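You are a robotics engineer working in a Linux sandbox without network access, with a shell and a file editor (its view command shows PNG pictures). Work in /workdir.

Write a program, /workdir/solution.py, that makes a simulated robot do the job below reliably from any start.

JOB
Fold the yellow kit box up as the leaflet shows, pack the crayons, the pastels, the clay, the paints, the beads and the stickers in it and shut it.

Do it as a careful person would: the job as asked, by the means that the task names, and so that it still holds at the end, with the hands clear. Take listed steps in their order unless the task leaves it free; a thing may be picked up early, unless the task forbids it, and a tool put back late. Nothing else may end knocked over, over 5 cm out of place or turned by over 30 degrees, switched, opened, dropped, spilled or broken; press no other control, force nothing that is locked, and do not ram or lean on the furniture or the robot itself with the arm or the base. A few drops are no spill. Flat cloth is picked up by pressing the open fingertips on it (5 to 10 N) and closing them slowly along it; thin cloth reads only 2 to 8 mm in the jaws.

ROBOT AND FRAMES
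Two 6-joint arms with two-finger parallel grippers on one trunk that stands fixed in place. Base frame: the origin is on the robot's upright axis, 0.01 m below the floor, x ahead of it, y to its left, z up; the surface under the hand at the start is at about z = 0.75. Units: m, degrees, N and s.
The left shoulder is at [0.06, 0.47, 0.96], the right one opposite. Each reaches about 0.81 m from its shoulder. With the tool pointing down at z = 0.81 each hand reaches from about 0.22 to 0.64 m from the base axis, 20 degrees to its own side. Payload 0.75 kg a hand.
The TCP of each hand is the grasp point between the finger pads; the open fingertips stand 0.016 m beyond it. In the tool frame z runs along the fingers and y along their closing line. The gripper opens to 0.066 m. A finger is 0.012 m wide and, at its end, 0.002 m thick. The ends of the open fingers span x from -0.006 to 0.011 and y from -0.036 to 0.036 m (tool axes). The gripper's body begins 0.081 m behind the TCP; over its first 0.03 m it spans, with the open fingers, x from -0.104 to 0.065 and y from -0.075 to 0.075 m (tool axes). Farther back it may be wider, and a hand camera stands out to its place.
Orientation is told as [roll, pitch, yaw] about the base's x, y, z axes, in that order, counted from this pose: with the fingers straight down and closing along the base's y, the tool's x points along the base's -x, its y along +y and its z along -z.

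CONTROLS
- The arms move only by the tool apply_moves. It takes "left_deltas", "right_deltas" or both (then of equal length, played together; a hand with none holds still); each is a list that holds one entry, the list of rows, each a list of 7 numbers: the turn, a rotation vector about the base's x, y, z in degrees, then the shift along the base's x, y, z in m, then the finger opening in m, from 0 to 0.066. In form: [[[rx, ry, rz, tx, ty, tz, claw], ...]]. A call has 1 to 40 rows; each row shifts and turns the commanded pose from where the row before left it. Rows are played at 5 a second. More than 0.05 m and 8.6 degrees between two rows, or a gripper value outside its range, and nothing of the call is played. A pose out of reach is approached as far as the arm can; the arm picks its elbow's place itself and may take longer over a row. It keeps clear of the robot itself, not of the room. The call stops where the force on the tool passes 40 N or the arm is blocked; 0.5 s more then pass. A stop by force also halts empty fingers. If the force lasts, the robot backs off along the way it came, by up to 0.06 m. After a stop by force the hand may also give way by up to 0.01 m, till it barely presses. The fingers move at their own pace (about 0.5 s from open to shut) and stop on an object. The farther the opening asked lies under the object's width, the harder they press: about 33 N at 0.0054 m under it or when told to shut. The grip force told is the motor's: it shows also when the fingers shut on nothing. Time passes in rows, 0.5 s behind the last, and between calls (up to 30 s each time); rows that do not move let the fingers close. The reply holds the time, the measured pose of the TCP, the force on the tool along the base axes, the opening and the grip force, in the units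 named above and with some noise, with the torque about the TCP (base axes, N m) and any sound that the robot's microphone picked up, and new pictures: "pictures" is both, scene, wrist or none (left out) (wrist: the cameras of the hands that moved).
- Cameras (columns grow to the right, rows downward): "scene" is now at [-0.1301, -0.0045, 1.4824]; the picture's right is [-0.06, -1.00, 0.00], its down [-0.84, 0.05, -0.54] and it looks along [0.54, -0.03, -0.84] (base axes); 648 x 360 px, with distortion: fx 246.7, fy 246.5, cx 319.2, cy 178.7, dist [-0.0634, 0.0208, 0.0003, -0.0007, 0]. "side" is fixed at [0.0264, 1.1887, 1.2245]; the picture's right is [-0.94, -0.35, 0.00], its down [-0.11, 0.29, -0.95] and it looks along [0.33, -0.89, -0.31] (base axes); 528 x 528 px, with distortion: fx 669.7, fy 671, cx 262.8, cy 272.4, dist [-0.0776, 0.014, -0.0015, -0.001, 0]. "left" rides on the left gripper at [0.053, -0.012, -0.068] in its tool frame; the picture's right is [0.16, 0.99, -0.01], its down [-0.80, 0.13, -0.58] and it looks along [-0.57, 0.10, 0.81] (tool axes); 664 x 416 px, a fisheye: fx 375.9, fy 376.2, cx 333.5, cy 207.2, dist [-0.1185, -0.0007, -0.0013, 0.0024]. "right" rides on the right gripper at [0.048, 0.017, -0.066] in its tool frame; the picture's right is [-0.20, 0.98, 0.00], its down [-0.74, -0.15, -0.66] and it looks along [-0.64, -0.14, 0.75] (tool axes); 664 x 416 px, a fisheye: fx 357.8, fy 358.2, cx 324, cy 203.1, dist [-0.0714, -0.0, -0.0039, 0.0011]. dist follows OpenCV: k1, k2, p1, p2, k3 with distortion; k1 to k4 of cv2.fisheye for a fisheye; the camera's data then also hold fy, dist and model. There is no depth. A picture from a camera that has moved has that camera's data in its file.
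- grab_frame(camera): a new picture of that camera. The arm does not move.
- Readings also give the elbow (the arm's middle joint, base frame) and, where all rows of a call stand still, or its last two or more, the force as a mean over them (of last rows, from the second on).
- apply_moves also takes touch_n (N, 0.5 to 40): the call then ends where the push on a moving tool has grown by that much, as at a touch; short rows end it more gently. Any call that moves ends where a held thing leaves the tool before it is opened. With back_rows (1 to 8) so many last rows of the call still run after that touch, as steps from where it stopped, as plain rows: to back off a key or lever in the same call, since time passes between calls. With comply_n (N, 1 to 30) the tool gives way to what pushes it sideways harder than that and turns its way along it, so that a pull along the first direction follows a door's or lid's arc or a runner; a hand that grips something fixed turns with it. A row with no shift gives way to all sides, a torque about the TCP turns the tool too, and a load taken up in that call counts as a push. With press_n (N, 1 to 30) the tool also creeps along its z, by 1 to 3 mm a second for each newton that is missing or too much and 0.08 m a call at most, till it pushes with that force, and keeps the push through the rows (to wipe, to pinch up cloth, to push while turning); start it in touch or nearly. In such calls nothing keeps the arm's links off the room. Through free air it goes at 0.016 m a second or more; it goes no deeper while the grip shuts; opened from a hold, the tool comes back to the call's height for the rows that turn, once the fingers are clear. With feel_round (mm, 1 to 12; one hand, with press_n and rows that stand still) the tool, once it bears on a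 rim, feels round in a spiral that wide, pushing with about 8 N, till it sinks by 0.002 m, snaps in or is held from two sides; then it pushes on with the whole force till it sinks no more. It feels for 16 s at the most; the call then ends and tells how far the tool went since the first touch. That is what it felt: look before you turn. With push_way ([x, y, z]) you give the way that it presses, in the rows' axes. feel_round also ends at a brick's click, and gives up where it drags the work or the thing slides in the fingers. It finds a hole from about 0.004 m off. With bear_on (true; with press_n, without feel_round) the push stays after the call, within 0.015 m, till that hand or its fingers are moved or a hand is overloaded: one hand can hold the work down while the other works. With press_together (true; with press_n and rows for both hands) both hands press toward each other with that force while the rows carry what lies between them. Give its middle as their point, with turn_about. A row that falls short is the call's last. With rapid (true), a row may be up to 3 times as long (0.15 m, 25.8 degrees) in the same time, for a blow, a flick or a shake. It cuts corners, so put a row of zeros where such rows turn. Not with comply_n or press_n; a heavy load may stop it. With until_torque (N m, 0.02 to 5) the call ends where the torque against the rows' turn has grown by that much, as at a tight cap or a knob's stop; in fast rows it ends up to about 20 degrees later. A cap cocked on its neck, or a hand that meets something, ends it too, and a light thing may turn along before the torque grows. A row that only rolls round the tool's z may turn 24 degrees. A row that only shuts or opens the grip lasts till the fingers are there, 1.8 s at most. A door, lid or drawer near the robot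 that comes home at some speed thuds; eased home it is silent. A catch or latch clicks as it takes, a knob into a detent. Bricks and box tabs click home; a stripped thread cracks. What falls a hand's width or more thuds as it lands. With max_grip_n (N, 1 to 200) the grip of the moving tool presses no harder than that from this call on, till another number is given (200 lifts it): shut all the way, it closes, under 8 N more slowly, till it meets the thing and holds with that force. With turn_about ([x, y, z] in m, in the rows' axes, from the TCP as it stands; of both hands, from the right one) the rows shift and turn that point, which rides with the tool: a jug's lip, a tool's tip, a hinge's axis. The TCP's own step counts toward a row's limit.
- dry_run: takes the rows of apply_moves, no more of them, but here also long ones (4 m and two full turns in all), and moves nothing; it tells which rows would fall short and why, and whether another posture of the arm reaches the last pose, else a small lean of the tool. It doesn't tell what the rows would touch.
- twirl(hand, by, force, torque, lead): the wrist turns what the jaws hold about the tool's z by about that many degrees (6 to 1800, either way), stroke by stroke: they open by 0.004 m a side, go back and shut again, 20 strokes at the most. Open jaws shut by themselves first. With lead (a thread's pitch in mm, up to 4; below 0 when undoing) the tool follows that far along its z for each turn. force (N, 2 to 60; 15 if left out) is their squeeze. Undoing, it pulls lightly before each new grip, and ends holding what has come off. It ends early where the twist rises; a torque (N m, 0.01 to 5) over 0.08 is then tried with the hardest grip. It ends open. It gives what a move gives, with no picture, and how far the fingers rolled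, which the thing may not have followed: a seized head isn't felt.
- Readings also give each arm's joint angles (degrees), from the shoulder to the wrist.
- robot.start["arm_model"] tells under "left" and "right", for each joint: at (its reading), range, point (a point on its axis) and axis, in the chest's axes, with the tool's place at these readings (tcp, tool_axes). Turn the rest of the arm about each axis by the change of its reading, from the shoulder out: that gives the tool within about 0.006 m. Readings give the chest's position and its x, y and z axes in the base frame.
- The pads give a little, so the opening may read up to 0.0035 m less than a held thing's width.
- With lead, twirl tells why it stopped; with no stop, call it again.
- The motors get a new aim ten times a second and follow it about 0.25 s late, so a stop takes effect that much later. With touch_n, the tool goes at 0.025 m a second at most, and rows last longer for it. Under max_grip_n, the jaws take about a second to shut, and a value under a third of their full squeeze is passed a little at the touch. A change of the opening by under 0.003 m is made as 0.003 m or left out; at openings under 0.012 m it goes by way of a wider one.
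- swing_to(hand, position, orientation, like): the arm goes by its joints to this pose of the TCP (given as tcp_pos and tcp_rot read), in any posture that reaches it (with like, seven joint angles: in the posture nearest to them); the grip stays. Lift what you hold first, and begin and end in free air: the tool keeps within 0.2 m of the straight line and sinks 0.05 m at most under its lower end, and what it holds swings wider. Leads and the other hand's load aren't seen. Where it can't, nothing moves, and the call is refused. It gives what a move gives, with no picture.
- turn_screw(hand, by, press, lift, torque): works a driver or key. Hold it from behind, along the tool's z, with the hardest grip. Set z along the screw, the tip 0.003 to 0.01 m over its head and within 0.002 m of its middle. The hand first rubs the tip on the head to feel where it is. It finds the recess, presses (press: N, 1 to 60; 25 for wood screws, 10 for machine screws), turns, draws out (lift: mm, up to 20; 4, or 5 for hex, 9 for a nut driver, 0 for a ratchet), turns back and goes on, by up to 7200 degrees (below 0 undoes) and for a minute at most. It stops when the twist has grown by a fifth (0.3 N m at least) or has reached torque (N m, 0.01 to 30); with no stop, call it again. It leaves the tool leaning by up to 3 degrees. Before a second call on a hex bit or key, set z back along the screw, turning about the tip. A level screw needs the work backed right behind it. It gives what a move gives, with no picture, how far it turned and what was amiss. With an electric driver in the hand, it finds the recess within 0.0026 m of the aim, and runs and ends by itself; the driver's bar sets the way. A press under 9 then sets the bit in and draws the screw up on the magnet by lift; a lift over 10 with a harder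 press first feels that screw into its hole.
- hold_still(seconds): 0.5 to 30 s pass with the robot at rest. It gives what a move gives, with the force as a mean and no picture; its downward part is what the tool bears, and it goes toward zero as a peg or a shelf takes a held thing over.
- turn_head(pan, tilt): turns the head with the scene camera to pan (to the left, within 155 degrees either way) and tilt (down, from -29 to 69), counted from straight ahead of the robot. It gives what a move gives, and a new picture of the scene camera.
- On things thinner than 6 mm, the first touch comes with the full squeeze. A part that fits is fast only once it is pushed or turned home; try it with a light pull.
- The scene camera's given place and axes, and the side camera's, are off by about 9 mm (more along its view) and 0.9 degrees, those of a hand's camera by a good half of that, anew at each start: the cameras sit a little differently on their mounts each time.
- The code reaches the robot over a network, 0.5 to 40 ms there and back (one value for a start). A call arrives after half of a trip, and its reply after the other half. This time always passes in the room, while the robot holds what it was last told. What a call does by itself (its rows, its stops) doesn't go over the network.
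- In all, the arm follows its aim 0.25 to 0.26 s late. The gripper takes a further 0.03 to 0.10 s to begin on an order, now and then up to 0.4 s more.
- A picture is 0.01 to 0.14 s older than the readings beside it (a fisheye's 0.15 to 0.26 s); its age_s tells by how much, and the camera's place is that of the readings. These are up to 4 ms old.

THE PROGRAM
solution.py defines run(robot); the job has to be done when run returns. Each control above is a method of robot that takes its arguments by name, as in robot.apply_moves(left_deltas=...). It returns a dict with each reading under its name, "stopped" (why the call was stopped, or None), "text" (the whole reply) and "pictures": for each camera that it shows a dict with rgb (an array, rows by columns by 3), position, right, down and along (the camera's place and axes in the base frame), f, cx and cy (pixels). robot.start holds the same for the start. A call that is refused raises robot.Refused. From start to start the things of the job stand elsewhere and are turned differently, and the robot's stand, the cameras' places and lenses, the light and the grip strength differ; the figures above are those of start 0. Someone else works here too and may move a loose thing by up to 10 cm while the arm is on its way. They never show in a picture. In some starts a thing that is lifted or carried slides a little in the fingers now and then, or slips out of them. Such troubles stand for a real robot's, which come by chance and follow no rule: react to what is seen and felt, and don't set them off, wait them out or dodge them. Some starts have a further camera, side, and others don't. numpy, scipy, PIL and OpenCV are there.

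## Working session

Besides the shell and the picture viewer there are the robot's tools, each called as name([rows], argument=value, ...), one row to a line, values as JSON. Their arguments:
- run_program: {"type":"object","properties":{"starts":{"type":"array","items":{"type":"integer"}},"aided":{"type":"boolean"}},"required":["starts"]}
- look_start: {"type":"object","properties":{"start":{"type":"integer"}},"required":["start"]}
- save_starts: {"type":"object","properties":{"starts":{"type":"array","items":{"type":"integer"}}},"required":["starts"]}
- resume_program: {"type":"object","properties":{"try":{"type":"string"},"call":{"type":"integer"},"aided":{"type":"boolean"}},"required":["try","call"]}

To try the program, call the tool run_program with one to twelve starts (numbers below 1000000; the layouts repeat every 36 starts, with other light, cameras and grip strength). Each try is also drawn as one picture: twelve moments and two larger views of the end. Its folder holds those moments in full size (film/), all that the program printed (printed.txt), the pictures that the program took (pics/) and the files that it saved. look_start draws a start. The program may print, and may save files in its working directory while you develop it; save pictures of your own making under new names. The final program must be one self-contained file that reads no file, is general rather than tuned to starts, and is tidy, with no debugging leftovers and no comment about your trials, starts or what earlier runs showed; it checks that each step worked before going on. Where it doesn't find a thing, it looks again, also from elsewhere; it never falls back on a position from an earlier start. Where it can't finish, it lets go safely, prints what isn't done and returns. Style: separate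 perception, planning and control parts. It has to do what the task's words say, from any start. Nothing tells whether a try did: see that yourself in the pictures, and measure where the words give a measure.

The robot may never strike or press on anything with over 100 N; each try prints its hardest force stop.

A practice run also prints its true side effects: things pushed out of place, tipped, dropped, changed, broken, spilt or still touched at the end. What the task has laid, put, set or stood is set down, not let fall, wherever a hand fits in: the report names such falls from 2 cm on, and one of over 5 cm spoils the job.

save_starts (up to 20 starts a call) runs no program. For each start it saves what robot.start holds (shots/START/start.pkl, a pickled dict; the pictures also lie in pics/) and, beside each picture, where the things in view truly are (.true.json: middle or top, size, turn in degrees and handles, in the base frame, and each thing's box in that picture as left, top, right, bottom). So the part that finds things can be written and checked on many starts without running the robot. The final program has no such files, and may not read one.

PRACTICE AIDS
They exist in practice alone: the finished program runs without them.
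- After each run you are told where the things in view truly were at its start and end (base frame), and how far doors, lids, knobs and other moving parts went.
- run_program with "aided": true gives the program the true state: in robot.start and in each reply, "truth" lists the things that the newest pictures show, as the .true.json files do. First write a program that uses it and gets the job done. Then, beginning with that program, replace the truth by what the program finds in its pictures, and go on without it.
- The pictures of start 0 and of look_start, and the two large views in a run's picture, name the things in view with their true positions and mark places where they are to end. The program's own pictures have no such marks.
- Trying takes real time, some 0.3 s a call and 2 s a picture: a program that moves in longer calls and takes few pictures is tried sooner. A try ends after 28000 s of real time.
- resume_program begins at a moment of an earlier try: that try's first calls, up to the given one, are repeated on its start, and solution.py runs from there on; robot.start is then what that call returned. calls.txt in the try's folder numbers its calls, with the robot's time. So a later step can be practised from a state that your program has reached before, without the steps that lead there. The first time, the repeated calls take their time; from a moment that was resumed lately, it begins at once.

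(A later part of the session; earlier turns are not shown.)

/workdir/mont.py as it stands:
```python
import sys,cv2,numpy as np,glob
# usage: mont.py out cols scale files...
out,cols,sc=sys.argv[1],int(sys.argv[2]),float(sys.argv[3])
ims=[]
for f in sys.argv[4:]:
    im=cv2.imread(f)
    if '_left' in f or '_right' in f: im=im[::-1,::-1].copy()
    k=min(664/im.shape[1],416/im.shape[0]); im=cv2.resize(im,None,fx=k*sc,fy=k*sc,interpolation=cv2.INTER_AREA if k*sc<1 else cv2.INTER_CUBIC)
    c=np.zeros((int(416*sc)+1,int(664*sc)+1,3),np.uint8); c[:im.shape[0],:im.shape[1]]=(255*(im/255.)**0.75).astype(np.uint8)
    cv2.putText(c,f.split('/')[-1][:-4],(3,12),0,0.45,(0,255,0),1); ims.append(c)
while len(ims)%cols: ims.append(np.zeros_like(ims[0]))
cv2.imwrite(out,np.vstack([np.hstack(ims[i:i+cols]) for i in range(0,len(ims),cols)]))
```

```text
truly, at the start (base frame, m): yellow kit box middle [0.41, 0.113, 0.738], turned -176.0 degrees; crayons middle [0.263, 0.439, 0.745], turned -94.0 degrees; yellow kit box inside top [0.41, 0.112, 0.739], turned -176.0 degrees; pastels middle [0.6, -0.34, 0.746], turned 26.0 degrees; clay middle [0.386, -0.341, 0.747], turned -25.0 degrees; paints middle [0.466, -0.4, 0.746], turned 159.0 degrees; beads middle [0.695, 0.271, 0.748], turned 13.0 degrees; stickers middle [0.306, 0.334, 0.744], turned 11.0 degrees; yellow kit box wall top middle [0.399, 0.258, 0.738], turned to -0.0 degrees (shut 90.0, open 0.0); yellow kit box inner wall middle [0.397, 0.286, 0.738], turned to 0.0 degrees (shut 90.0, open 0.0); yellow kit box front wall middle [0.401, 0.23, 0.738], turned to -0.0 degrees (shut 90.0, open 0.0); yellow kit box right lid wing middle [0.316, -0.126, 0.738], turned to 0.0 degrees (shut 90.0, open 0.0); yellow kit box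 right front ear middle [0.28, 0.221, 0.738], turned to -0.0 degrees (shut 90.0, open 0.0); yellow kit box left front ear middle [0.522, 0.239, 0.738], turned to -0.0 degrees (shut 90.0, open 0.0); yellow kit box lid middle [0.427, -0.114, 0.738], turned to 0.0 degrees (shut 90.0, open 0.0); yellow kit box lid flap middle [0.434, -0.221, 0.738], turned to 0.0 degrees (shut 90.0, open 0.0)
truly, at the end (base frame, m): yellow kit box middle [0.344, 0.037, 0.738], turned -174.0 degrees; crayons middle [0.389, 0.073, 0.748], turned -82.0 degrees; yellow kit box inside top [0.344, 0.035, 0.739], turned -174.0 degrees; pastels middle [0.295, -0.017, 0.749], turned 98.0 degrees; clay middle [0.337, 0.064, 0.75], turned -81.0 degrees; paints middle [0.285, 0.062, 0.749], turned 99.0 degrees; beads middle [0.407, -0.008, 0.751], turned -87.0 degrees; stickers middle [0.352, -0.011, 0.747], turned 99.0 degrees; yellow kit box left front ear middle [0.402, 0.132, 0.763], turned to 89.6 degrees (shut 90.0, open 0.0); yellow kit box wall top middle [0.335, 0.125, 0.789], turned to 80.6 degrees (shut 90.0, open 0.0); yellow kit box front wall middle [0.334, 0.128, 0.763], turned to 89.5 degrees (shut 90.0, open 0.0); yellow kit box inner wall middle [0.335, 0.121, 0.765], turned to 98.5 degrees (shut 90.0, open 0.0); yellow kit box lid flap middle [0.336, 0.117, 0.763], turned to 86.1 degrees (shut 90.0, open 0.0); yellow kit box right front ear middle [0.268, 0.118, 0.763], turned to 89.6 degrees (shut 90.0, open 0.0); yellow kit box left side middle [0.44, 0.047, 0.763], turned to 89.5 degrees (shut 90.0, open 0.0); yellow kit box left lid wing middle [0.433, 0.042, 0.766], turned to 97.3 degrees (shut 90.0, open 0.0)
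truly, parts that move: yellow kit box wall top turns from 90 (shut) to 0 (open) degrees: -0 at the start, -0 to 97.6 on the way, 80.6 at the end; yellow kit box inner wall turns from 90 (shut) to 0 (open) degrees: 0 at the start, 0 to 109 on the way, 98.5 at the end; yellow kit box front wall turns from 90 (shut) to 0 (open) degrees: -0 at the start, -0 to 91.5 on the way, 89.5 at the end; yellow kit box right lid wing turns from 90 (shut) to 0 (open) degrees: 0 at the start, 0 to 172 on the way, 100.8 at the end; yellow kit box right front ear turns from 90 (shut) to 0 (open) degrees: -0 at the start, -30.5 to 139.9 on the way, 89.6 at the end; yellow kit box left front ear turns from 90 (shut) to 0 (open) degrees: -0 at the start, -28.8 to 135.9 on the way, 89.6 at the end; yellow kit box lid turns from 90 (shut) to 0 (open) degrees: 0 at the start, -1.7 to 93.7 on the way, 93.7 at the end; yellow kit box lid flap turns from 90 (shut) to 0 (open) degrees: 0 at the start, 0 to 103.9 on the way, 86.1 at the end

start 1047: the program ran to its end; ended at 1592 s after 700 calls; force stops 1, the hardest at 41 N; side effects: none; picture: runs/102_start1047/film.png
truly, at the start (base frame, m): yellow kit box middle [0.436, -0.042, 0.743], turned -158.0 degrees; crayons middle [0.553, -0.574, 0.751], turned -6.0 degrees; yellow kit box inside top [0.437, -0.044, 0.744], turned -158.0 degrees; pastels middle [0.519, 0.263, 0.75], turned 11.0 degrees; clay middle [0.581, -0.473, 0.751], turned 167.0 degrees; paints middle [0.617, 0.191, 0.75], turned -61.0 degrees; beads middle [0.331, -0.421, 0.751], turned 158.0 degrees; stickers middle [0.401, 0.407, 0.749], turned -26.0 degrees; yellow kit box wall top middle [0.383, 0.093, 0.743], turned to -0.0 degrees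 (shut 90.0, open 0.0); yellow kit box inner wall middle [0.373, 0.119, 0.743], turned to 0.0 degrees (shut 90.0, open 0.0); yellow kit box front wall middle [0.394, 0.066, 0.743], turned to -0.0 degrees (shut 90.0, open 0.0); yellow kit box right back ear middle [0.366, -0.195, 0.743], turned to 0.0 degrees (shut 90.0, open 0.0); yellow kit box right front ear middle [0.28, 0.022, 0.743], turned to -0.0 degrees (shut 90.0, open 0.0); yellow kit box right lid wing middle [0.418, -0.299, 0.743], turned to 0.0 degrees (shut 90.0, open 0.0); yellow kit box right side middle [0.323, -0.087, 0.743], turned to 0.0 degrees (shut 90.0, open 0.0); yellow kit box left front ear middle [0.506, 0.111, 0.743], turned to -0.0 degrees (shut 90.0, open 0.0)
truly, at the end (base frame, m): yellow kit box middle [0.344, -0.006, 0.743], turned -177.0 degrees; crayons middle [0.392, 0.018, 0.754], turned 93.0 degrees; yellow kit box inside top [0.344, -0.008, 0.744], turned -177.0 degrees; pastels middle [0.292, -0.05, 0.753], turned -87.0 degrees; clay middle [0.333, 0.018, 0.754], turned -87.0 degrees; paints middle [0.287, 0.024, 0.753], turned 94.0 degrees; beads middle [0.399, -0.063, 0.754], turned -87.0 degrees; stickers middle [0.346, -0.063, 0.752], turned 94.0 degrees; yellow kit box left back ear middle [0.417, -0.091, 0.768], turned to 89.6 degrees (shut 90.0, open 0.0); yellow kit box wall top middle [0.34, 0.082, 0.793], turned to 85.9 degrees (shut 90.0, open 0.0); yellow kit box left front ear middle [0.407, 0.086, 0.768], turned to 89.6 degrees (shut 90.0, open 0.0); yellow kit box back wall middle [0.349, -0.099, 0.768], turned to 87.7 degrees (shut 90.0, open 0.0); yellow kit box front wall middle [0.339, 0.086, 0.768], turned to 89.4 degrees (shut 90.0, open 0.0); yellow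 kit box inner wall middle [0.34, 0.079, 0.769], turned to 93.3 degrees (shut 90.0, open 0.0); yellow kit box lid flap middle [0.34, 0.074, 0.766], turned to 85.3 degrees (shut 90.0, open 0.0); yellow kit box right back ear middle [0.28, -0.098, 0.768], turned to 89.6 degrees (shut 90.0, open 0.0)
truly, parts that move: yellow kit box wall top turns from 90 (shut) to 0 (open) degrees: -0 at the start, -0 to 97.7 on the way, 85.9 at the end; yellow kit box inner wall turns from 90 (shut) to 0 (open) degrees: 0 at the start, 0 to 99.3 on the way, 93.3 at the end; yellow kit box front wall turns from 90 (shut) to 0 (open) degrees: -0 at the start, -0 to 90.4 on the way, 89.4 at the end; yellow kit box right back ear turns from 90 (shut) to 0 (open) degrees: 0 at the start, -54.4 to 155.7 on the way, 89.6 at the end; yellow kit box right front ear turns from 90 (shut) to 0 (open) degrees: -0 at the start, -54.4 to 137.6 on the way, 89.6 at the end; yellow kit box right lid wing turns from 90 (shut) to 0 (open) degrees: 0 at the start, 0 to 172 on the way, 101.3 at the end; yellow kit box right side turns from 90 (shut) to 0 (open) degrees: 0 at the start, 0 to 153.5 on the way, 89.6 at the end; yellow kit box left front ear turns from 90 (shut) to 0 (open) degrees: -0 at the start, -27.9 to 141.3 on the way, 89.6 at the end

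start 1048: the program ran to its end; ended at 1596 s after 691 calls; force stops 0; side effects: none; picture: runs/102_start1048/film.png
truly, at the start (base frame, m): yellow kit box middle [0.296, -0.051, 0.735], turned -151.0 degrees; crayons middle [0.324, 0.395, 0.742], turned 34.0 degrees; yellow kit box inside top [0.297, -0.052, 0.736], turned -151.0 degrees; pastels middle [0.637, -0.304, 0.743], turned -82.0 degrees; clay middle [0.279, 0.207, 0.743], turned -84.0 degrees; paints middle [0.25, -0.437, 0.742], turned 141.0 degrees; beads middle [0.424, 0.338, 0.744], turned -88.0 degrees; stickers middle [0.317, -0.549, 0.742], turned -4.0 degrees; yellow kit box back wall middle [0.353, -0.153, 0.735], turned to -0.0 degrees (shut 90.0, open 0.0); yellow kit box lid middle [0.407, -0.25, 0.735], turned to 0.0 degrees (shut 90.0, open 0.0); yellow kit box right back ear middle [0.246, -0.211, 0.735], turned to 0.0 degrees (shut 90.0, open 0.0); yellow kit box right lid wing middle [0.311, -0.307, 0.735], turned to 0.0 degrees (shut 90.0, open 0.0); yellow kit box left back ear middle [0.458, -0.093, 0.735], turned to 0.0 degrees (shut 90.0, open 0.0); yellow kit box front wall middle [0.239, 0.051, 0.735], turned to -0.0 degrees (shut 90.0, open 0.0); yellow kit box left lid wing middle [0.506, -0.199, 0.735], turned to 0.0 degrees (shut 90.0, open 0.0); yellow kit box wall top middle [0.225, 0.076, 0.735], turned to -0.0 degrees (shut 90.0, open 0.0)
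truly, at the end (base frame, m): yellow kit box middle [0.372, 0.007, 0.735], turned -171.0 degrees; crayons middle [0.413, 0.04, 0.745], turned 99.0 degrees; yellow kit box inside top [0.373, 0.005, 0.736], turned -171.0 degrees; pastels middle [0.327, -0.043, 0.746], turned -82.0 degrees; clay middle [0.361, 0.034, 0.746], turned 99.0 degrees; paints middle [0.314, 0.031, 0.745], turned 100.0 degrees; beads middle [0.433, -0.037, 0.747], turned 98.0 degrees; stickers middle [0.383, -0.044, 0.745], turned 99.0 degrees; yellow kit box wall top middle [0.359, 0.094, 0.785], turned to 83.2 degrees (shut 90.0, open 0.0); yellow kit box left front ear middle [0.425, 0.105, 0.76], turned to 89.6 degrees (shut 90.0, open 0.0); yellow kit box front wall middle [0.358, 0.098, 0.76], turned to 89.5 degrees (shut 90.0, open 0.0); yellow kit box inner wall middle [0.359, 0.091, 0.761], turned to 95.9 degrees (shut 90.0, open 0.0); yellow kit box back wall middle [0.387, -0.085, 0.76], turned to 87.6 degrees (shut 90.0, open 0.0); yellow kit box lid flap middle [0.36, 0.086, 0.762], turned to 86.7 degrees (shut 90.0, open 0.0); yellow kit box left back ear middle [0.454, -0.07, 0.76], turned to 89.6 degrees (shut 90.0, open 0.0); yellow kit box right back ear middle [0.318, -0.091, 0.76], turned to 89.6 degrees (shut 90.0, open 0.0)
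truly, parts that move: yellow kit box back wall turns from 90 (shut) to 0 (open) degrees: -0 at the start, -0.7 to 90.5 on the way, 87.6 at the end; yellow kit box lid turns from 90 (shut) to 0 (open) degrees: 0 at the start, -1.8 to 93.1 on the way, 93.1 at the end; yellow kit box right back ear turns from 90 (shut) to 0 (open) degrees: 0 at the start, -48.6 to 154.7 on the way, 89.6 at the end; yellow kit box right lid wing turns from 90 (shut) to 0 (open) degrees: 0 at the start, 0 to 170.3 on the way, 99.8 at the end; yellow kit box left back ear turns from 90 (shut) to 0 (open) degrees: 0 at the start, -27.9 to 153.2 on the way, 89.6 at the end; yellow kit box front wall turns from 90 (shut) to 0 (open) degrees: -0 at the start, -0 to 91.6 on the way, 89.5 at the end; yellow kit box left lid wing turns from 90 (shut) to 0 (open) degrees: 0 at the start, 0 to 171 on the way, 100.1 at the end; yellow kit box wall top turns from 90 (shut) to 0 (open) degrees: -0 at the start, -0 to 102.4 on the way, 83.2 at the end

start 1049: the program ran to its end; ended at 1702 s after 724 calls; force stops 0; side effects: none; picture: runs/102_start1049/film.png
truly, at the start (base frame, m): yellow kit box middle [0.435, 0.031, 0.738], turned -161.0 degrees; crayons middle [0.486, -0.4, 0.747], turned 165.0 degrees; yellow kit box inside top [0.436, 0.029, 0.74], turned -161.0 degrees; pastels middle [0.714, 0.314, 0.747], turned 152.0 degrees; clay middle [0.489, 0.359, 0.748], turned -101.0 degrees; paints middle [0.321, 0.414, 0.746], turned -144.0 degrees; beads middle [0.636, -0.395, 0.747], turned -24.0 degrees; stickers middle [0.411, -0.359, 0.745], turned 71.0 degrees; yellow kit box front wall middle [0.397, 0.141, 0.738], turned to -0.0 degrees (shut 90.0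, open 0.0); yellow kit box wall top middle [0.388, 0.168, 0.738], turned to -0.0 degrees (shut 90.0, open 0.0); yellow kit box inner wall middle [0.379, 0.194, 0.738], turned to 0.0 degrees (shut 90.0, open 0.0); yellow kit box right front ear middle [0.282, 0.102, 0.738], turned to -0.0 degrees (shut 90.0, open 0.0); yellow kit box left front ear middle [0.512, 0.181, 0.738], turned to -0.0 degrees (shut 90.0, open 0.0); yellow kit box right side middle [0.32, -0.009, 0.738], turned to 0.0 degrees (shut 90.0, open 0.0); yellow kit box left side middle [0.551, 0.07, 0.738], turned to 0.0 degrees (shut 90.0, open 0.0); yellow kit box right back ear middle [0.358, -0.119, 0.738], turned to 0.0 degrees (shut 90.0, open 0.0)
truly, at the end (base frame, m): yellow kit box middle [0.475, 0.003, 0.738], turned -168.0 degrees; crayons middle [0.519, 0.031, 0.75], turned 102.0 degrees; yellow kit box inside top [0.475, 0.002, 0.74], turned -168.0 degrees; pastels middle [0.433, -0.045, 0.75], turned 102.0 degrees; clay middle [0.462, 0.029, 0.751], turned 104.0 degrees; paints middle [0.412, 0.026, 0.749], turned 101.0 degrees; beads middle [0.541, -0.046, 0.75], turned -79.0 degrees; stickers middle [0.489, -0.052, 0.748], turned 103.0 degrees; yellow kit box wall top middle [0.457, 0.09, 0.789], turned to 87.5 degrees (shut 90.0, open 0.0); yellow kit box left front ear middle [0.523, 0.104, 0.764], turned to 89.6 degrees (shut 90.0, open 0.0); yellow kit box front wall middle [0.456, 0.093, 0.764], turned to 89.4 degrees (shut 90.0, open 0.0); yellow kit box right back ear middle [0.426, -0.097, 0.764], turned to 89.4 degrees (shut 90.0, open 0.0); yellow kit box inner wall middle [0.457, 0.086, 0.764], turned to 91.7 degrees (shut 90.0, open 0.0); yellow kit box back wall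 middle [0.494, -0.087, 0.764], turned to 87.6 degrees (shut 90.0, open 0.0); yellow kit box lid flap middle [0.458, 0.082, 0.762], turned to 85.5 degrees (shut 90.0, open 0.0); yellow kit box right front ear middle [0.391, 0.076, 0.764], turned to 89.6 degrees (shut 90.0, open 0.0)
truly, parts that move: yellow kit box front wall turns from 90 (shut) to 0 (open) degrees: -0 at the start, -0 to 90.5 on the way, 89.4 at the end; yellow kit box wall top turns from 90 (shut) to 0 (open) degrees: -0 at the start, -0 to 98.4 on the way, 87.5 at the end; yellow kit box inner wall turns from 90 (shut) to 0 (open) degrees: 0 at the start, 0 to 109 on the way, 91.7 at the end; yellow kit box right front ear turns from 90 (shut) to 0 (open) degrees: -0 at the start, -54.1 to 141.9 on the way, 89.6 at the end; yellow kit box left front ear turns from 90 (shut) to 0 (open) degrees: -0 at the start, -27.5 to 137.8 on the way, 89.6 at the end; yellow kit box right side turns from 90 (shut) to 0 (open) degrees: 0 at the start, 0 to 153.3 on the way, 89.6 at the end; yellow kit box left side turns from 90 (shut) to 0 (open) degrees: 0 at the start, 0 to 146.1 on the way, 89 at the end; yellow kit box right back ear turns from 90 (shut) to 0 (open) degrees: 0 at the start, -54 to 159.3 on the way, 89.4 at the end

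start 1050: the program ran to its end; ended at 1526 s after 680 calls; force stops 0; side effects: none; picture: runs/102_start1050/film.png
truly, at the start (base frame, m): yellow kit box middle [0.433, 0.084, 0.734], turned -176.0 degrees; crayons middle [0.448, -0.46, 0.742], turned -70.0 degrees; yellow kit box inside top [0.433, 0.082, 0.735], turned -176.0 degrees; pastels middle [0.462, -0.325, 0.742], turned 140.0 degrees; clay middle [0.295, 0.402, 0.743], turned -90.0 degrees; paints middle [0.407, 0.31, 0.742], turned 13.0 degrees; beads middle [0.553, 0.304, 0.743], turned 27.0 degrees; stickers middle [0.283, -0.303, 0.74], turned 9.0 degrees; yellow kit box right side middle [0.312, 0.075, 0.734], turned to 0.0 degrees (shut 90.0, open 0.0); yellow kit box right front ear middle [0.304, 0.193, 0.734], turned to -0.0 degrees (shut 90.0, open 0.0); yellow kit box front wall middle [0.425, 0.2, 0.734], turned to -0.0 degrees (shut 90.0, open 0.0); yellow kit box wall top middle [0.423, 0.229, 0.734], turned to -0.0 degrees (shut 90.0, open 0.0); yellow kit box inner wall middle [0.421, 0.256, 0.734], turned to 0.0 degrees (shut 90.0, open 0.0); yellow kit box right back ear middle [0.32, -0.041, 0.734], turned to 0.0 degrees (shut 90.0, open 0.0); yellow kit box right lid wing middle [0.338, -0.155, 0.734], turned to 0.0 degrees (shut 90.0, open 0.0); yellow kit box back wall middle [0.441, -0.033, 0.734], turned to -0.0 degrees (shut 90.0, open 0.0)
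truly, at the end (base frame, m): yellow kit box middle [0.373, -0.018, 0.734], turned -169.0 degrees; crayons middle [0.416, 0.014, 0.745], turned -78.0 degrees; yellow kit box inside top [0.374, -0.02, 0.735], turned -169.0 degrees; pastels middle [0.331, -0.068, 0.745], turned -78.0 degrees; clay middle [0.361, 0.011, 0.746], turned -77.0 degrees; paints middle [0.311, 0.006, 0.745], turned -79.0 degrees; beads middle [0.437, -0.054, 0.746], turned -78.0 degrees; stickers middle [0.386, -0.067, 0.743], turned 101.0 degrees; yellow kit box back wall middle [0.391, -0.109, 0.759], turned to 87.6 degrees (shut 90.0, open 0.0); yellow kit box left back ear middle [0.458, -0.091, 0.759], turned to 89.4 degrees (shut 90.0, open 0.0); yellow kit box right back ear middle [0.323, -0.118, 0.759], turned to 89.4 degrees (shut 90.0, open 0.0); yellow kit box left front ear middle [0.422, 0.082, 0.759], turned to 89.6 degrees (shut 90.0, open 0.0); yellow kit box wall top middle [0.356, 0.069, 0.784], turned to 81.7 degrees (shut 90.0, open 0.0)
truly, parts that move: yellow kit box right side turns from 90 (shut) to 0 (open) degrees: 0 at the start, 0 to 145.9 on the way, 89.5 at the end; yellow kit box right front ear turns from 90 (shut) to 0 (open) degrees: -0 at the start, -27 to 141.2 on the way, 89.6 at the end; yellow kit box front wall turns from 90 (shut) to 0 (open) degrees: -0 at the start, -0 to 90.5 on the way, 89.5 at the end; yellow kit box wall top turns from 90 (shut) to 0 (open) degrees: -0 at the start, -0 to 98 on the way, 81.7 at the end; yellow kit box inner wall turns from 90 (shut) to 0 (open) degrees: 0 at the start, 0 to 108.8 on the way, 97.4 at the end; yellow kit box right back ear turns from 90 (shut) to 0 (open) degrees: 0 at the start, -27 to 153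 on the way, 89.4 at the end; yellow kit box right lid wing turns from 90 (shut) to 0 (open) degrees: 0 at the start, 0 to 170.5 on the way, 100 at the end; yellow kit box back wall turns from 90 (shut) to 0 (open) degrees: -0 at the start, -0.4 to 90.5 on the way, 87.6 at the end

start 1051: the program ran to its end; ended at 1556 s after 665 calls; force stops 0; side effects: none; picture: runs/102_start1051/film.png
truly, at the start (base frame, m): yellow kit box middle [0.388, 0.007, 0.734], turned -169.0 degrees; crayons middle [0.537, 0.321, 0.741], turned -49.0 degrees; yellow kit box inside top [0.389, 0.006, 0.736], turned -169.0 degrees; pastels middle [0.523, -0.476, 0.743], turned -64.0 degrees; clay middle [0.432, -0.452, 0.743], turned 159.0 degrees; paints middle [0.379, 0.346, 0.741], turned 5.0 degrees; beads middle [0.431, 0.293, 0.743], turned -88.0 degrees; stickers middle [0.335, -0.374, 0.74], turned 150.0 degrees; yellow kit box wall top middle [0.36, 0.15, 0.734], turned to -0.0 degrees (shut 90.0, open 0.0); yellow kit box front wall middle [0.365, 0.122, 0.734], turned to -0.0 degrees (shut 90.0, open 0.0); yellow kit box inner wall middle [0.354, 0.177, 0.734], turned to 0.0 degrees (shut 90.0, open 0.0); yellow kit box lid middle [0.433, -0.217, 0.734], turned to 0.0 degrees (shut 90.0, open 0.0); yellow kit box right lid wing middle [0.324, -0.242, 0.734], turned to 0.0 degrees (shut 90.0, open 0.0); yellow kit box right front ear middle [0.246, 0.099, 0.734], turned to -0.0 degrees (shut 90.0, open 0.0); yellow kit box lid flap middle [0.454, -0.321, 0.734], turned to 0.0 degrees (shut 90.0, open 0.0); yellow kit box back wall middle [0.411, -0.107, 0.734], turned to -0.0 degrees (shut 90.0, open 0.0)
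truly, at the end (base frame, m): yellow kit box middle [0.37, 0.006, 0.734], turned -177.0 degrees; crayons middle [0.415, 0.037, 0.744], turned -87.0 degrees; yellow kit box inside top [0.371, 0.004, 0.736], turned -177.0 degrees; pastels middle [0.317, -0.042, 0.746], turned 93.0 degrees; clay middle [0.359, 0.031, 0.746], turned 94.0 degrees; paints middle [0.313, 0.042, 0.744], turned -86.0 degrees; beads middle [0.426, -0.043, 0.746], turned 94.0 degrees; stickers middle [0.372, -0.049, 0.743], turned -85.0 degrees; yellow kit box wall top middle [0.367, 0.094, 0.785], turned to 80.3 degrees (shut 90.0, open 0.0); yellow kit box left front ear middle [0.434, 0.097, 0.759], turned to 89.6 degrees (shut 90.0, open 0.0); yellow kit box left back ear middle [0.443, -0.08, 0.759], turned to 89.7 degrees (shut 90.0, open 0.0); yellow kit box front wall middle [0.366, 0.097, 0.759], turned to 89.5 degrees (shut 90.0, open 0.0); yellow kit box inner wall middle [0.367, 0.09, 0.761], turned to 98.8 degrees (shut 90.0, open 0.0); yellow kit box back wall middle [0.375, -0.087, 0.759], turned to 87.6 degrees (shut 90.0, open 0.0); yellow kit box lid flap middle [0.367, 0.086, 0.759], turned to 86.1 degrees (shut 90.0, open 0.0)
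truly, parts that move: yellow kit box wall top turns from 90 (shut) to 0 (open) degrees: -0 at the start, -0 to 97.5 on the way, 80.3 at the end; yellow kit box front wall turns from 90 (shut) to 0 (open) degrees: -0 at the start, -0 to 90.5 on the way, 89.5 at the end; yellow kit box inner wall turns from 90 (shut) to 0 (open) degrees: 0 at the start, 0 to 110.2 on the way, 98.8 at the end; yellow kit box lid turns from 90 (shut) to 0 (open) degrees: 0 at the start, -1.9 to 93.7 on the way, 93.7 at the end; yellow kit box right lid wing turns from 90 (shut) to 0 (open) degrees: 0 at the start, 0 to 170.3 on the way, 99.9 at the end; yellow kit box right front ear turns from 90 (shut) to 0 (open) degrees: -0 at the start, -50.2 to 143.7 on the way, 89.6 at the end; yellow kit box lid flap turns from 90 (shut) to 0 (open) degrees: 0 at the start, 0 to 108.7 on the way, 86.1 at the end; yellow kit box back wall turns from 90 (shut) to 0 (open) degrees: -0 at the start, -0.4 to 90.5 on the way, 87.6 at the end

start 1052: the program ran to its end; ended at 1525 s after 650 calls; force stops 0; side effects: none; picture: runs/102_start1052/film.png
truly, at the start (base frame, m): yellow kit box middle [0.404, 0.017, 0.734], turned -170.0 degrees; crayons middle [0.673, 0.369, 0.741], turned 168.0 degrees; yellow kit box inside top [0.404, 0.016, 0.736], turned -170.0 degrees; pastels middle [0.481, -0.463, 0.742], turned -100.0 degrees; clay middle [0.328, -0.341, 0.743], turned -137.0 degrees; paints middle [0.299, -0.52, 0.742], turned 82.0 degrees; beads middle [0.363, 0.33, 0.743], turned 48.0 degrees; stickers middle [0.501, 0.414, 0.74], turned 77.0 degrees; yellow kit box front wall middle [0.383, 0.132, 0.734], turned to -0.0 degrees (shut 90.0, open 0.0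); yellow kit box wall top middle [0.378, 0.16, 0.734], turned to -0.0 degrees (shut 90.0, open 0.0); yellow kit box right front ear middle [0.263, 0.111, 0.734], turned to -0.0 degrees (shut 90.0, open 0.0); yellow kit box inner wall middle [0.373, 0.188, 0.734], turned to 0.0 degrees (shut 90.0, open 0.0); yellow kit box right back ear middle [0.306, -0.119, 0.734], turned to 0.0 degrees (shut 90.0, open 0.0); yellow kit box right side middle [0.284, -0.005, 0.734], turned to 0.0 degrees (shut 90.0, open 0.0); yellow kit box right lid wing middle [0.336, -0.231, 0.734], turned to 0.0 degrees (shut 90.0, open 0.0); yellow kit box back wall middle [0.425, -0.097, 0.734], turned to -0.0 degrees (shut 90.0, open 0.0)
truly, at the end (base frame, m): yellow kit box middle [0.373, 0.074, 0.734], turned 176.0 degrees; crayons middle [0.422, 0.1, 0.744], turned -93.0 degrees; yellow kit box inside top [0.373, 0.073, 0.736], turned 176.0 degrees; pastels middle [0.317, 0.031, 0.745], turned -94.0 degrees; clay middle [0.369, 0.104, 0.746], turned -93.0 degrees; paints middle [0.319, 0.115, 0.745], turned 85.0 degrees; beads middle [0.422, 0.016, 0.746], turned 87.0 degrees; stickers middle [0.368, 0.022, 0.743], turned 87.0 degrees; yellow kit box wall top middle [0.379, 0.163, 0.785], turned to 80.4 degrees (shut 90.0, open 0.0); yellow kit box left front ear middle [0.446, 0.158, 0.759], turned to 89.6 degrees (shut 90.0, open 0.0); yellow kit box front wall middle [0.379, 0.166, 0.759], turned to 89.5 degrees (shut 90.0, open 0.0); yellow kit box inner wall middle [0.379, 0.159, 0.761], turned to 98.6 degrees (shut 90.0, open 0.0); yellow kit box lid flap middle [0.378, 0.154, 0.76], turned to 86.3 degrees (shut 90.0, open 0.0); yellow kit box right front ear middle [0.312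, 0.167, 0.759], turned to 89.6 degrees (shut 90.0, open 0.0); yellow kit box lid middle [0.372, 0.067, 0.782], turned to 93.5 degrees (shut 90.0, open 0.0); yellow kit box left lid wing middle [0.461, 0.064, 0.763], turned to 99.1 degrees (shut 90.0, open 0.0)
truly, parts that move: yellow kit box front wall turns from 90 (shut) to 0 (open) degrees: -0 at the start, -0 to 90.5 on the way, 89.5 at the end; yellow kit box wall top turns from 90 (shut) to 0 (open) degrees: -0 at the start, -0 to 97.1 on the way, 80.4 at the end; yellow kit box right front ear turns from 90 (shut) to 0 (open) degrees: -0 at the start, -12.6 to 139.9 on the way, 89.6 at the end; yellow kit box inner wall turns from 90 (shut) to 0 (open) degrees: 0 at the start, 0 to 109.8 on the way, 98.6 at the end; yellow kit box right back ear turns from 90 (shut) to 0 (open) degrees: 0 at the start, -28.3 to 156.8 on the way, 89.9 at the end; yellow kit box right side turns from 90 (shut) to 0 (open) degrees: 0 at the start, 0 to 146.9 on the way, 89.4 at the end; yellow kit box right lid wing turns from 90 (shut) to 0 (open) degrees: 0 at the start, 0 to 167.3 on the way, 97.5 at the end; yellow kit box back wall turns from 90 (shut) to 0 (open) degrees: -0 at the start, -0 to 90.5 on the way, 87.8 at the end

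start 1053: the program ran to its end; ended at 1492 s after 651 calls; force stops 0; side effects: none; picture: runs/102_start1053/film.png
truly, at the start (base frame, m): yellow kit box middle [0.421, 0.06, 0.745], turned -173.0 degrees; crayons middle [0.346, -0.393, 0.752], turned -129.0 degrees; yellow kit box inside top [0.421, 0.058, 0.746], turned -173.0 degrees; pastels middle [0.629, -0.229, 0.753], turned -126.0 degrees; clay middle [0.633, -0.349, 0.754], turned -35.0 degrees; paints middle [0.657, 0.436, 0.753], turned -178.0 degrees; beads middle [0.622, 0.316, 0.754], turned -177.0 degrees; stickers middle [0.562, 0.41, 0.751], turned 159.0 degrees; yellow kit box right lid wing middle [0.339, -0.184, 0.745], turned to 0.0 degrees (shut 90.0, open 0.0); yellow kit box right back ear middle [0.315, -0.071, 0.745], turned to 0.0 degrees (shut 90.0, open 0.0); yellow kit box lid middle [0.449, -0.167, 0.745], turned to 0.0 degrees (shut 90.0, open 0.0); yellow kit box back wall middle [0.436, -0.056, 0.745], turned to -0.0 degrees (shut 90.0, open 0.0); yellow kit box right side middle [0.3, 0.045, 0.745], turned to 0.0 degrees (shut 90.0, open 0.0); yellow kit box lid flap middle [0.463, -0.273, 0.745], turned to 0.0 degrees (shut 90.0, open 0.0); yellow kit box left lid wing middle [0.56, -0.156, 0.745], turned to 0.0 degrees (shut 90.0, open 0.0); yellow kit box left back ear middle [0.556, -0.041, 0.745], turned to 0.0 degrees (shut 90.0, open 0.0)
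truly, at the end (base frame, m): yellow kit box middle [0.37, 0.032, 0.745], turned 180.0 degrees; crayons middle [0.418, 0.056, 0.755], turned 89.0 degrees; yellow kit box inside top [0.37, 0.031, 0.746], turned 180.0 degrees; pastels middle [0.315, -0.014, 0.756], turned -90.0 degrees; clay middle [0.364, 0.059, 0.757], turned 90.0 degrees; paints middle [0.317, 0.072, 0.756], turned -89.0 degrees; beads middle [0.422, -0.017, 0.757], turned 90.0 degrees; stickers middle [0.368, -0.015, 0.754], turned 90.0 degrees; yellow kit box wall top middle [0.371, 0.121, 0.795], turned to 82.8 degrees (shut 90.0, open 0.0); yellow kit box left front ear middle [0.438, 0.12, 0.77], turned to 89.6 degrees (shut 90.0, open 0.0); yellow kit box front wall middle [0.371, 0.124, 0.77], turned to 89.5 degrees (shut 90.0, open 0.0); yellow kit box inner wall middle [0.371, 0.117, 0.771], turned to 96.3 degrees (shut 90.0, open 0.0); yellow kit box lid flap middle [0.37, 0.112, 0.771], turned to 86.4 degrees (shut 90.0, open 0.0); yellow kit box right front ear middle [0.303, 0.121, 0.77], turned to 89.6 degrees (shut 90.0, open 0.0); yellow kit box left back ear middle [0.438, -0.057, 0.77], turned to 89.7 degrees (shut 90.0, open 0.0); yellow kit box back wall middle [0.37, -0.06, 0.77], turned to 87.6 degrees (shut 90.0, open 0.0)
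truly, parts that move: yellow kit box right lid wing turns from 90 (shut) to 0 (open) degrees: 0 at the start, 0 to 170.5 on the way, 100.3 at the end; yellow kit box right back ear turns from 90 (shut) to 0 (open) degrees: 0 at the start, -27 to 155.9 on the way, 89.6 at the end; yellow kit box lid turns from 90 (shut) to 0 (open) degrees: 0 at the start, -0.4 to 93.4 on the way, 93.4 at the end; yellow kit box back wall turns from 90 (shut) to 0 (open) degrees: -0 at the start, -0.2 to 90.5 on the way, 87.6 at the end; yellow kit box right side turns from 90 (shut) to 0 (open) degrees: 0 at the start, 0 to 145.9 on the way, 88.9 at the end; yellow kit box lid flap turns from 90 (shut) to 0 (open) degrees: 0 at the start, 0 to 103 on the way, 86.4 at the end; yellow kit box left lid wing turns from 90 (shut) to 0 (open) degrees: 0 at the start, 0 to 169.4 on the way, 98.9 at the end; yellow kit box left back ear turns from 90 (shut) to 0 (open) degrees: 0 at the start, -13 to 150.1 on the way, 89.7 at the end

start 1054: the program ran to its end; ended at 1774 s after 778 calls; force stops 0; side effects: none; picture: runs/102_start1054/film.png
truly, at the start (base frame, m): yellow kit box middle [0.459, 0.161, 0.751], turned 166.0 degrees; crayons middle [0.479, -0.405, 0.758], turned 91.0 degrees; yellow kit box inside top [0.459, 0.159, 0.752], turned 166.0 degrees; pastels middle [0.37, -0.285, 0.759], turned 24.0 degrees; clay middle [0.528, 0.454, 0.76], turned 43.0 degrees; paints middle [0.47, 0.523, 0.758], turned 104.0 degrees; beads middle [0.614, -0.296, 0.761], turned 159.0 degrees; stickers middle [0.347, 0.467, 0.758], turned -142.0 degrees; yellow kit box right lid wing middle [0.297, -0.038, 0.751], turned to 0.0 degrees (shut 90.0, open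 0.0); yellow kit box lid middle [0.406, -0.061, 0.751], turned to 0.0 degrees (shut 90.0, open 0.0); yellow kit box lid flap middle [0.381, -0.165, 0.751], turned to 0.0 degrees (shut 90.0, open 0.0); yellow kit box back wall middle [0.432, 0.047, 0.751], turned to -0.0 degrees (shut 90.0, open 0.0); yellow kit box right back ear middle [0.314, 0.076, 0.751], turned to 0.0 degrees (shut 90.0, open 0.0); yellow kit box left lid wing middle [0.513, -0.091, 0.751], turned to 0.0 degrees (shut 90.0, open 0.0); yellow kit box wall top middle [0.493, 0.302, 0.751], turned to -0.0 degrees (shut 90.0, open 0.0); yellow kit box inner wall middle [0.5, 0.329, 0.751], turned to 0.0 degrees (shut 90.0, open 0.0)
truly, at the end (base frame, m): yellow kit box middle [0.365, -0.036, 0.751], turned -168.0 degrees; crayons middle [0.41, -0.003, 0.761], turned 101.0 degrees; yellow kit box inside top [0.365, -0.037, 0.752], turned -168.0 degrees; pastels middle [0.322, -0.078, 0.762], turned 98.0 degrees; clay middle [0.356, 0.004, 0.763], turned 99.0 degrees; paints middle [0.308, 0.002, 0.761], turned 98.0 degrees; beads middle [0.429, -0.071, 0.764], turned 98.0 degrees; stickers middle [0.379, -0.08, 0.761], turned -82.0 degrees; yellow kit box back wall middle [0.385, -0.126, 0.776], turned to 87.2 degrees (shut 90.0, open 0.0); yellow kit box left back ear middle [0.451, -0.107, 0.776], turned to 89.4 degrees (shut 90.0, open 0.0); yellow kit box right back ear middle [0.317, -0.137, 0.776], turned to 89.4 degrees (shut 90.0, open 0.0); yellow kit box left front ear middle [0.412, 0.065, 0.776], turned to 89.6 degrees (shut 90.0, open 0.0); yellow kit box lid middle [0.367, -0.043, 0.806], turned to 89.1 degrees (shut 90.0, open 0.0); yellow kit box wall top middle [0.346, 0.051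, 0.801], turned to 80.5 degrees (shut 90.0, open 0.0); kit box leaflet middle [0.765, 0.139, 0.882], turned -94.0 degrees; yellow kit box lid flap middle [0.348, 0.043, 0.791], turned to 89.7 degrees (shut 90.0, open 0.0)
truly, parts that move: yellow kit box right lid wing turns from 90 (shut) to 0 (open) degrees: 0 at the start, 0 to 165.6 on the way, 96.6 at the end; yellow kit box lid turns from 90 (shut) to 0 (open) degrees: 0 at the start, -1.8 to 89.4 on the way, 89.1 at the end; yellow kit box lid flap turns from 90 (shut) to 0 (open) degrees: 0 at the start, 0 to 108.1 on the way, 89.7 at the end; yellow kit box back wall turns from 90 (shut) to 0 (open) degrees: -0 at the start, -0.2 to 89 on the way, 87.2 at the end; yellow kit box right back ear turns from 90 (shut) to 0 (open) degrees: 0 at the start, -25.5 to 152.3 on the way, 89.4 at the end; yellow kit box left lid wing turns from 90 (shut) to 0 (open) degrees: 0 at the start, 0 to 162.5 on the way, 94.8 at the end; yellow kit box wall top turns from 90 (shut) to 0 (open) degrees: -0 at the start, -0 to 97.8 on the way, 80.5 at the end; yellow kit box inner wall turns from 90 (shut) to 0 (open) degrees: 0 at the start, 0 to 108.9 on the way, 98.5 at the end
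Not done: shutting it (the lid does not stay shut).
```

```bash
cd /workdir
cat runs/102_start*/printed.txt; ls runs/102_start1054/film; ls runs/102_start1054/pics/*.png | xargs -n1 basename | tail -75 | tr '\n' ' '; sed -n 8,12p src/57_steps.py; sed -n 136,232p src/57_steps.py
```

```text
Not done: shutting it (the lid does not stay shut).
00_0s.png
01_103s.png
02_227s.png
03_392s.png
04_635s.png
05_824s.png
06_972s.png
07_1187s.png
08_1503s.png
09_1601s.png
10_1693s.png
11_1774s.png
389_scene.png 391_left.png 392_right.png 425_scene.png 427_left.png 428_right.png 436_scene.png 438_left.png 439_right.png 441_scene.png 444_right.png 466_right.png 468_scene.png 471_right.png 479_scene.png 482_right.png 491_scene.png 494_right.png 517_right.png 519_scene.png 522_left.png 547_right.png 549_scene.png 552_left.png 555_left.png 577_right.png 580_right.png 583_scene.png 586_right.png 609_right.png 611_scene.png 614_left.png 633_right.png 635_scene.png 637_left.png 638_right.png 642_right.png 645_right.png 648_right.png 651_right.png 655_right.png 659_right.png 662_right.png 666_right.png 669_right.png 672_right.png 676_right.png 679_right.png 682_right.png 686_right.png 701_scene.png 703_left.png 704_right.png 716_scene.png 718_left.png 719_scene.png 721_left.png 738_scene.png 740_left.png 741_right.png 752_scene.png 754_left.png 755_right.png 767_scene.png 769_left.png 770_right.png 783_scene.png 785_left.png 786_right.png 798_scene.png 800_left.png 801_right.png 814_scene.png 816_left.png 817_right.png SLOTS = {"crayons": (-0.047, -0.026), "clay": (0.009, -0.031), "paints": (0.056, -0.038),
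         "beads": (-0.054, 0.053), "stickers": (-0.003, 0.052), "pastels": (0.052, 0.04)}
PACKING_ROOM = np.array([(-0.082, -0.078, -WALL), (0.082, 0.087, WALL)])
BESIDE_PACKS = ["floor", "back wall", "lid", "left side", "right side"]
LID_HELD = {"back wall": 90, "lid": 68}
def slots(world, name):
    """A pack in its place in the box, either way round."""
    size = world.things.get(name, PACKS[name]).size
    return [Solid(world.box @ level_pose(*SLOTS[name], CARD + size[2] / 2, turn), size)
            for turn in (-np.pi / 2, np.pi / 2)]


def nearer_hand(place):
    return HANDS[int(place[1, 3] < 0)]


def packing_step(world, name):
    def make(world, hand, way, lean):
        return handling(world, hand, slots(world, name)[way], lean, 1)

    hands = [nearer_hand(world.things[name].pose)] if name in world.things else HANDS
    return Step(hands, make, dict(way=(0, 1), lean=(-24, -12, 0, 12, 24)), BESIDE_PACKS, [None], {}, 0)


def is_inside(world, pack):
    return within(transform(world.box, PANELS["floor"].outline), pack.pose[:3, 3], 0.012)


def is_packed(world, name, pack, neatly):
    """Whether a pack lies in the box clear of the lid's wings and flap and, if `neatly`, of the other packs' places."""
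    points = transform(inverse(world.box), corners(pack))
    clear = np.all((PACKING_ROOM[0] < points) & (points < PACKING_ROOM[1]))
    return clear and (not neatly or displacement(pack, slots(world, name)[0].pose) < 0.012)


def is_free(world, name, spot):
    """Whether a pack has room to lie at a spot of the table."""
    room = Room(world)
    gaps = solid_gaps(np.array([[[*spot.pose[:3, 3], np.hypot(*spot.size[:2]) / 2]]]), room.frames({}), room.halves)
    others = [each != name for each in room.names]
    return gaps[0, others].min() > 0.008 and within(world.table_outline, spot.pose[:3, 3], 0.05)


def nearer_spots(world, name):
    """A pack at free places on the table where it is easier to take, its length toward the nearer shoulder."""
    pack = world.things[name]
    shoulder, height = world.kinematics[nearer_hand(pack.pose)].shoulder, world.table + pack.size[2] / 2
    spots = [pack._replace(pose=level_pose(*shoulder[:2] + distance * polar(bearing), height, bearing))
             for bearing in np.arange(-40, 41, 10) * DEG for distance in HANDY + np.linspace(-0.09, 0.09, 4)]
    return [spot for spot in spots if is_free(world, name, spot)]


def is_short(take, put):
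    """Whether a pack is moved so little that it need not be lifted over anything."""
    distance, angle = separation(take.stroke["set"][0].tip, put.stroke["set"][0].tip)
    return float(distance < 0.022 and angle < 20 * DEG)


def plan_transfer(world, name, goals):
    """The easiest way to take a pack and, with the same grasp, to set it down at one of the goals."""
    grasps, teams = dict(lean=(-36, -24, -12, 0, 12, 24, 36), flip=FLIPS), [NO_TEAM]
    touched = [name, *BESIDE_PACKS]
    for hand in HANDS:
        for take in Options(world, hand, handling, dict(pack=[world.things[name]], **grasps), touched).plans()[:8]:
            grasp = {key: [take.make.keywords[key]] for key in grasps}
            teams += [Team(take.cost + put.cost - is_short(take, put), None, take, put)
                      for put in Options(world, hand, handling, dict(pack=goals, **grasp), touched).plans()]
    return cheapest(teams)


def plan_rake(world, name):
    """The stroke that slides a pack which cannot be taken to a free spot at a handy distance, or None.

    The fingers go behind it where they have room; on its top they may slip.
    """
    pack, plans = world.things[name], []
    for hand, heading in itertools.product(HANDS, range(0, 360, 20)):
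        way = np.r_[RAKE * polar(heading * DEG), 0]
        spot = pack._replace(pose=pose(way) @ pack.pose)
        before, after = (abs(np.linalg.norm(each.pose[:2, 3] - world.kinematics[hand].shoulder[:2]) - HANDY)
                         for each in (pack, spot))
        if after < max(before - 0.03, 0.12) and is_free(world, name, spot):
            choices = dict(pack=[pack], way=[way], lean=range(-22, 56, 11), flip=FLIPS)
            plans += [plan._replace(cost=plan.cost + 30 * after + doubt)
                      for make, doubt in ((hooking, 0), (partial(raking, press=6), 3))
                      for plan in Options(world, hand, make, choices, [name]).plans()]
    return cheapest(plans)


def plan_tidying(world, name):
    """The stroke that slides a pack to its place in the box if it lies near that and is hardly turned, or None.

    It presses lightly, or the box would slide along.
    """
    pack, place = world.things[name], slots(world, name)[0].pose
    way = (place - pack.pose)[:3, 3] * [1, 1, 0]
    if np.linalg.norm(way) > 0.03 or displacement(pack, pose(-way) @ place) > 0.007:
        return None
    choices = dict(pack=[pack], way=[way], press=[3], lean=range(-22, 23, 11), flip=FLIPS)
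    return cheapest(plan for hand in HANDS for plan in Options(world, hand, raking, choices, [name]).plans())
```

View /workdir/runs/102_start1054/film.png

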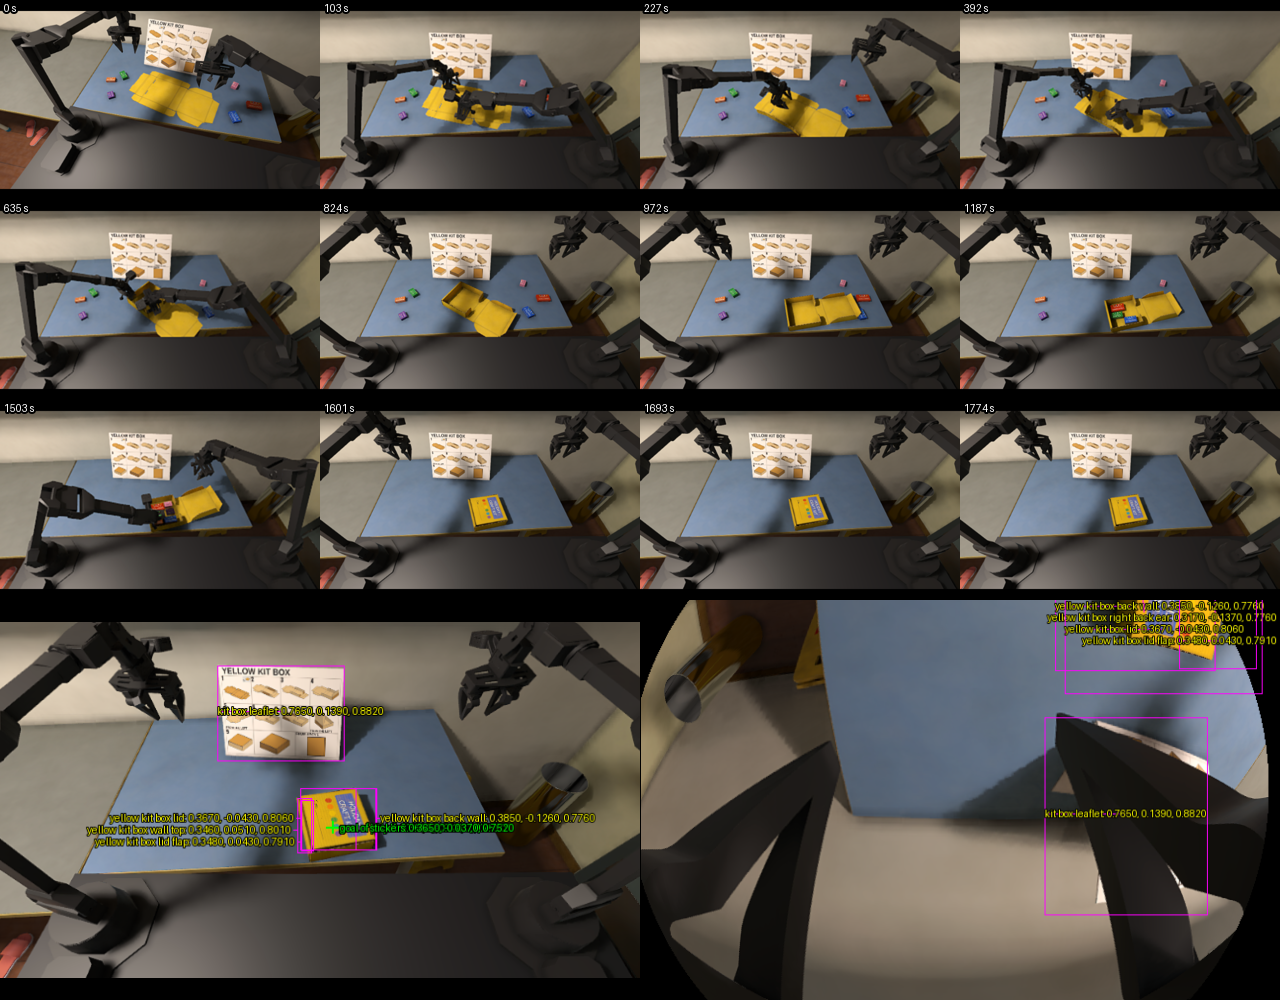

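```bash
cd /workdir && P=runs/102_start1054/pics; python3 mont.py m.png 3 0.64 $P/547_right.png $P/635_scene.png $P/637_left.png $P/638_right.png $P/659_right.png $P/662_right.png $P/666_right.png $P/669_right.png $P/672_right.png; sed -n 75,105p src/65_watch.py
```

```text
    def search(self, name):
        """Finds a pack on the table, looking to both sides if need be, or else on the box."""
        for pan in (0, 30, -30):
            if name in self.note_things(self.overview(pan)):
                return self.inspect(name, self.world.things[name]) or self.note_things(self.overview(pan)).get(name)
            pack = pan == 0 and self.search_box(name)
            if pack:
                return pack
        return None

    def recheck(self, name, laid):
        """Finds a pack that has been laid down. One that shows nowhere is too like the card and lies as laid."""
        return self.inspect(name, laid, 0.008) or self.search(name) or laid

    def calibration_postures(self, hand):
        """Postures as unlike each other as can be, from all of which the hand sees the flat blank."""
        targets = {"left": (-0.08, 0.03), "right": (0.05, 0.22)}[hand]
        choices = dict(target=[y * Y for y in targets], distance=(0.22, 0.3), lean=(10, 25, 40),
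                       bearing=range(-120, 121, 40), spin=range(-150, 151, 60))
        plans = Options(self.world, hand, viewing, choices, margin=0.04).plans()
        tips = np.array([plan.stroke["approach"][0].tip for plan in plans if plan.cost < 1.8])
        options = self.world.joints_for(hand, tips[(tips @ self.world.mounts[hand])[:, 2, 2] < -0.65])
        chosen = [options[0]]
        while len(chosen) < CALIBRATION_VIEWS:
            chosen.append(options[np.argmax(cdist(options, chosen, "seuclidean", V=options.var(0)).min(1))])
        return sorted(chosen, key=lambda q: q[5])

    def calibrate(self):
        """Finds the flat box and, by it, the errors of the arms and the cameras.

        The grey base plate gives the head camera's colour cast, and the table that of the others.
```

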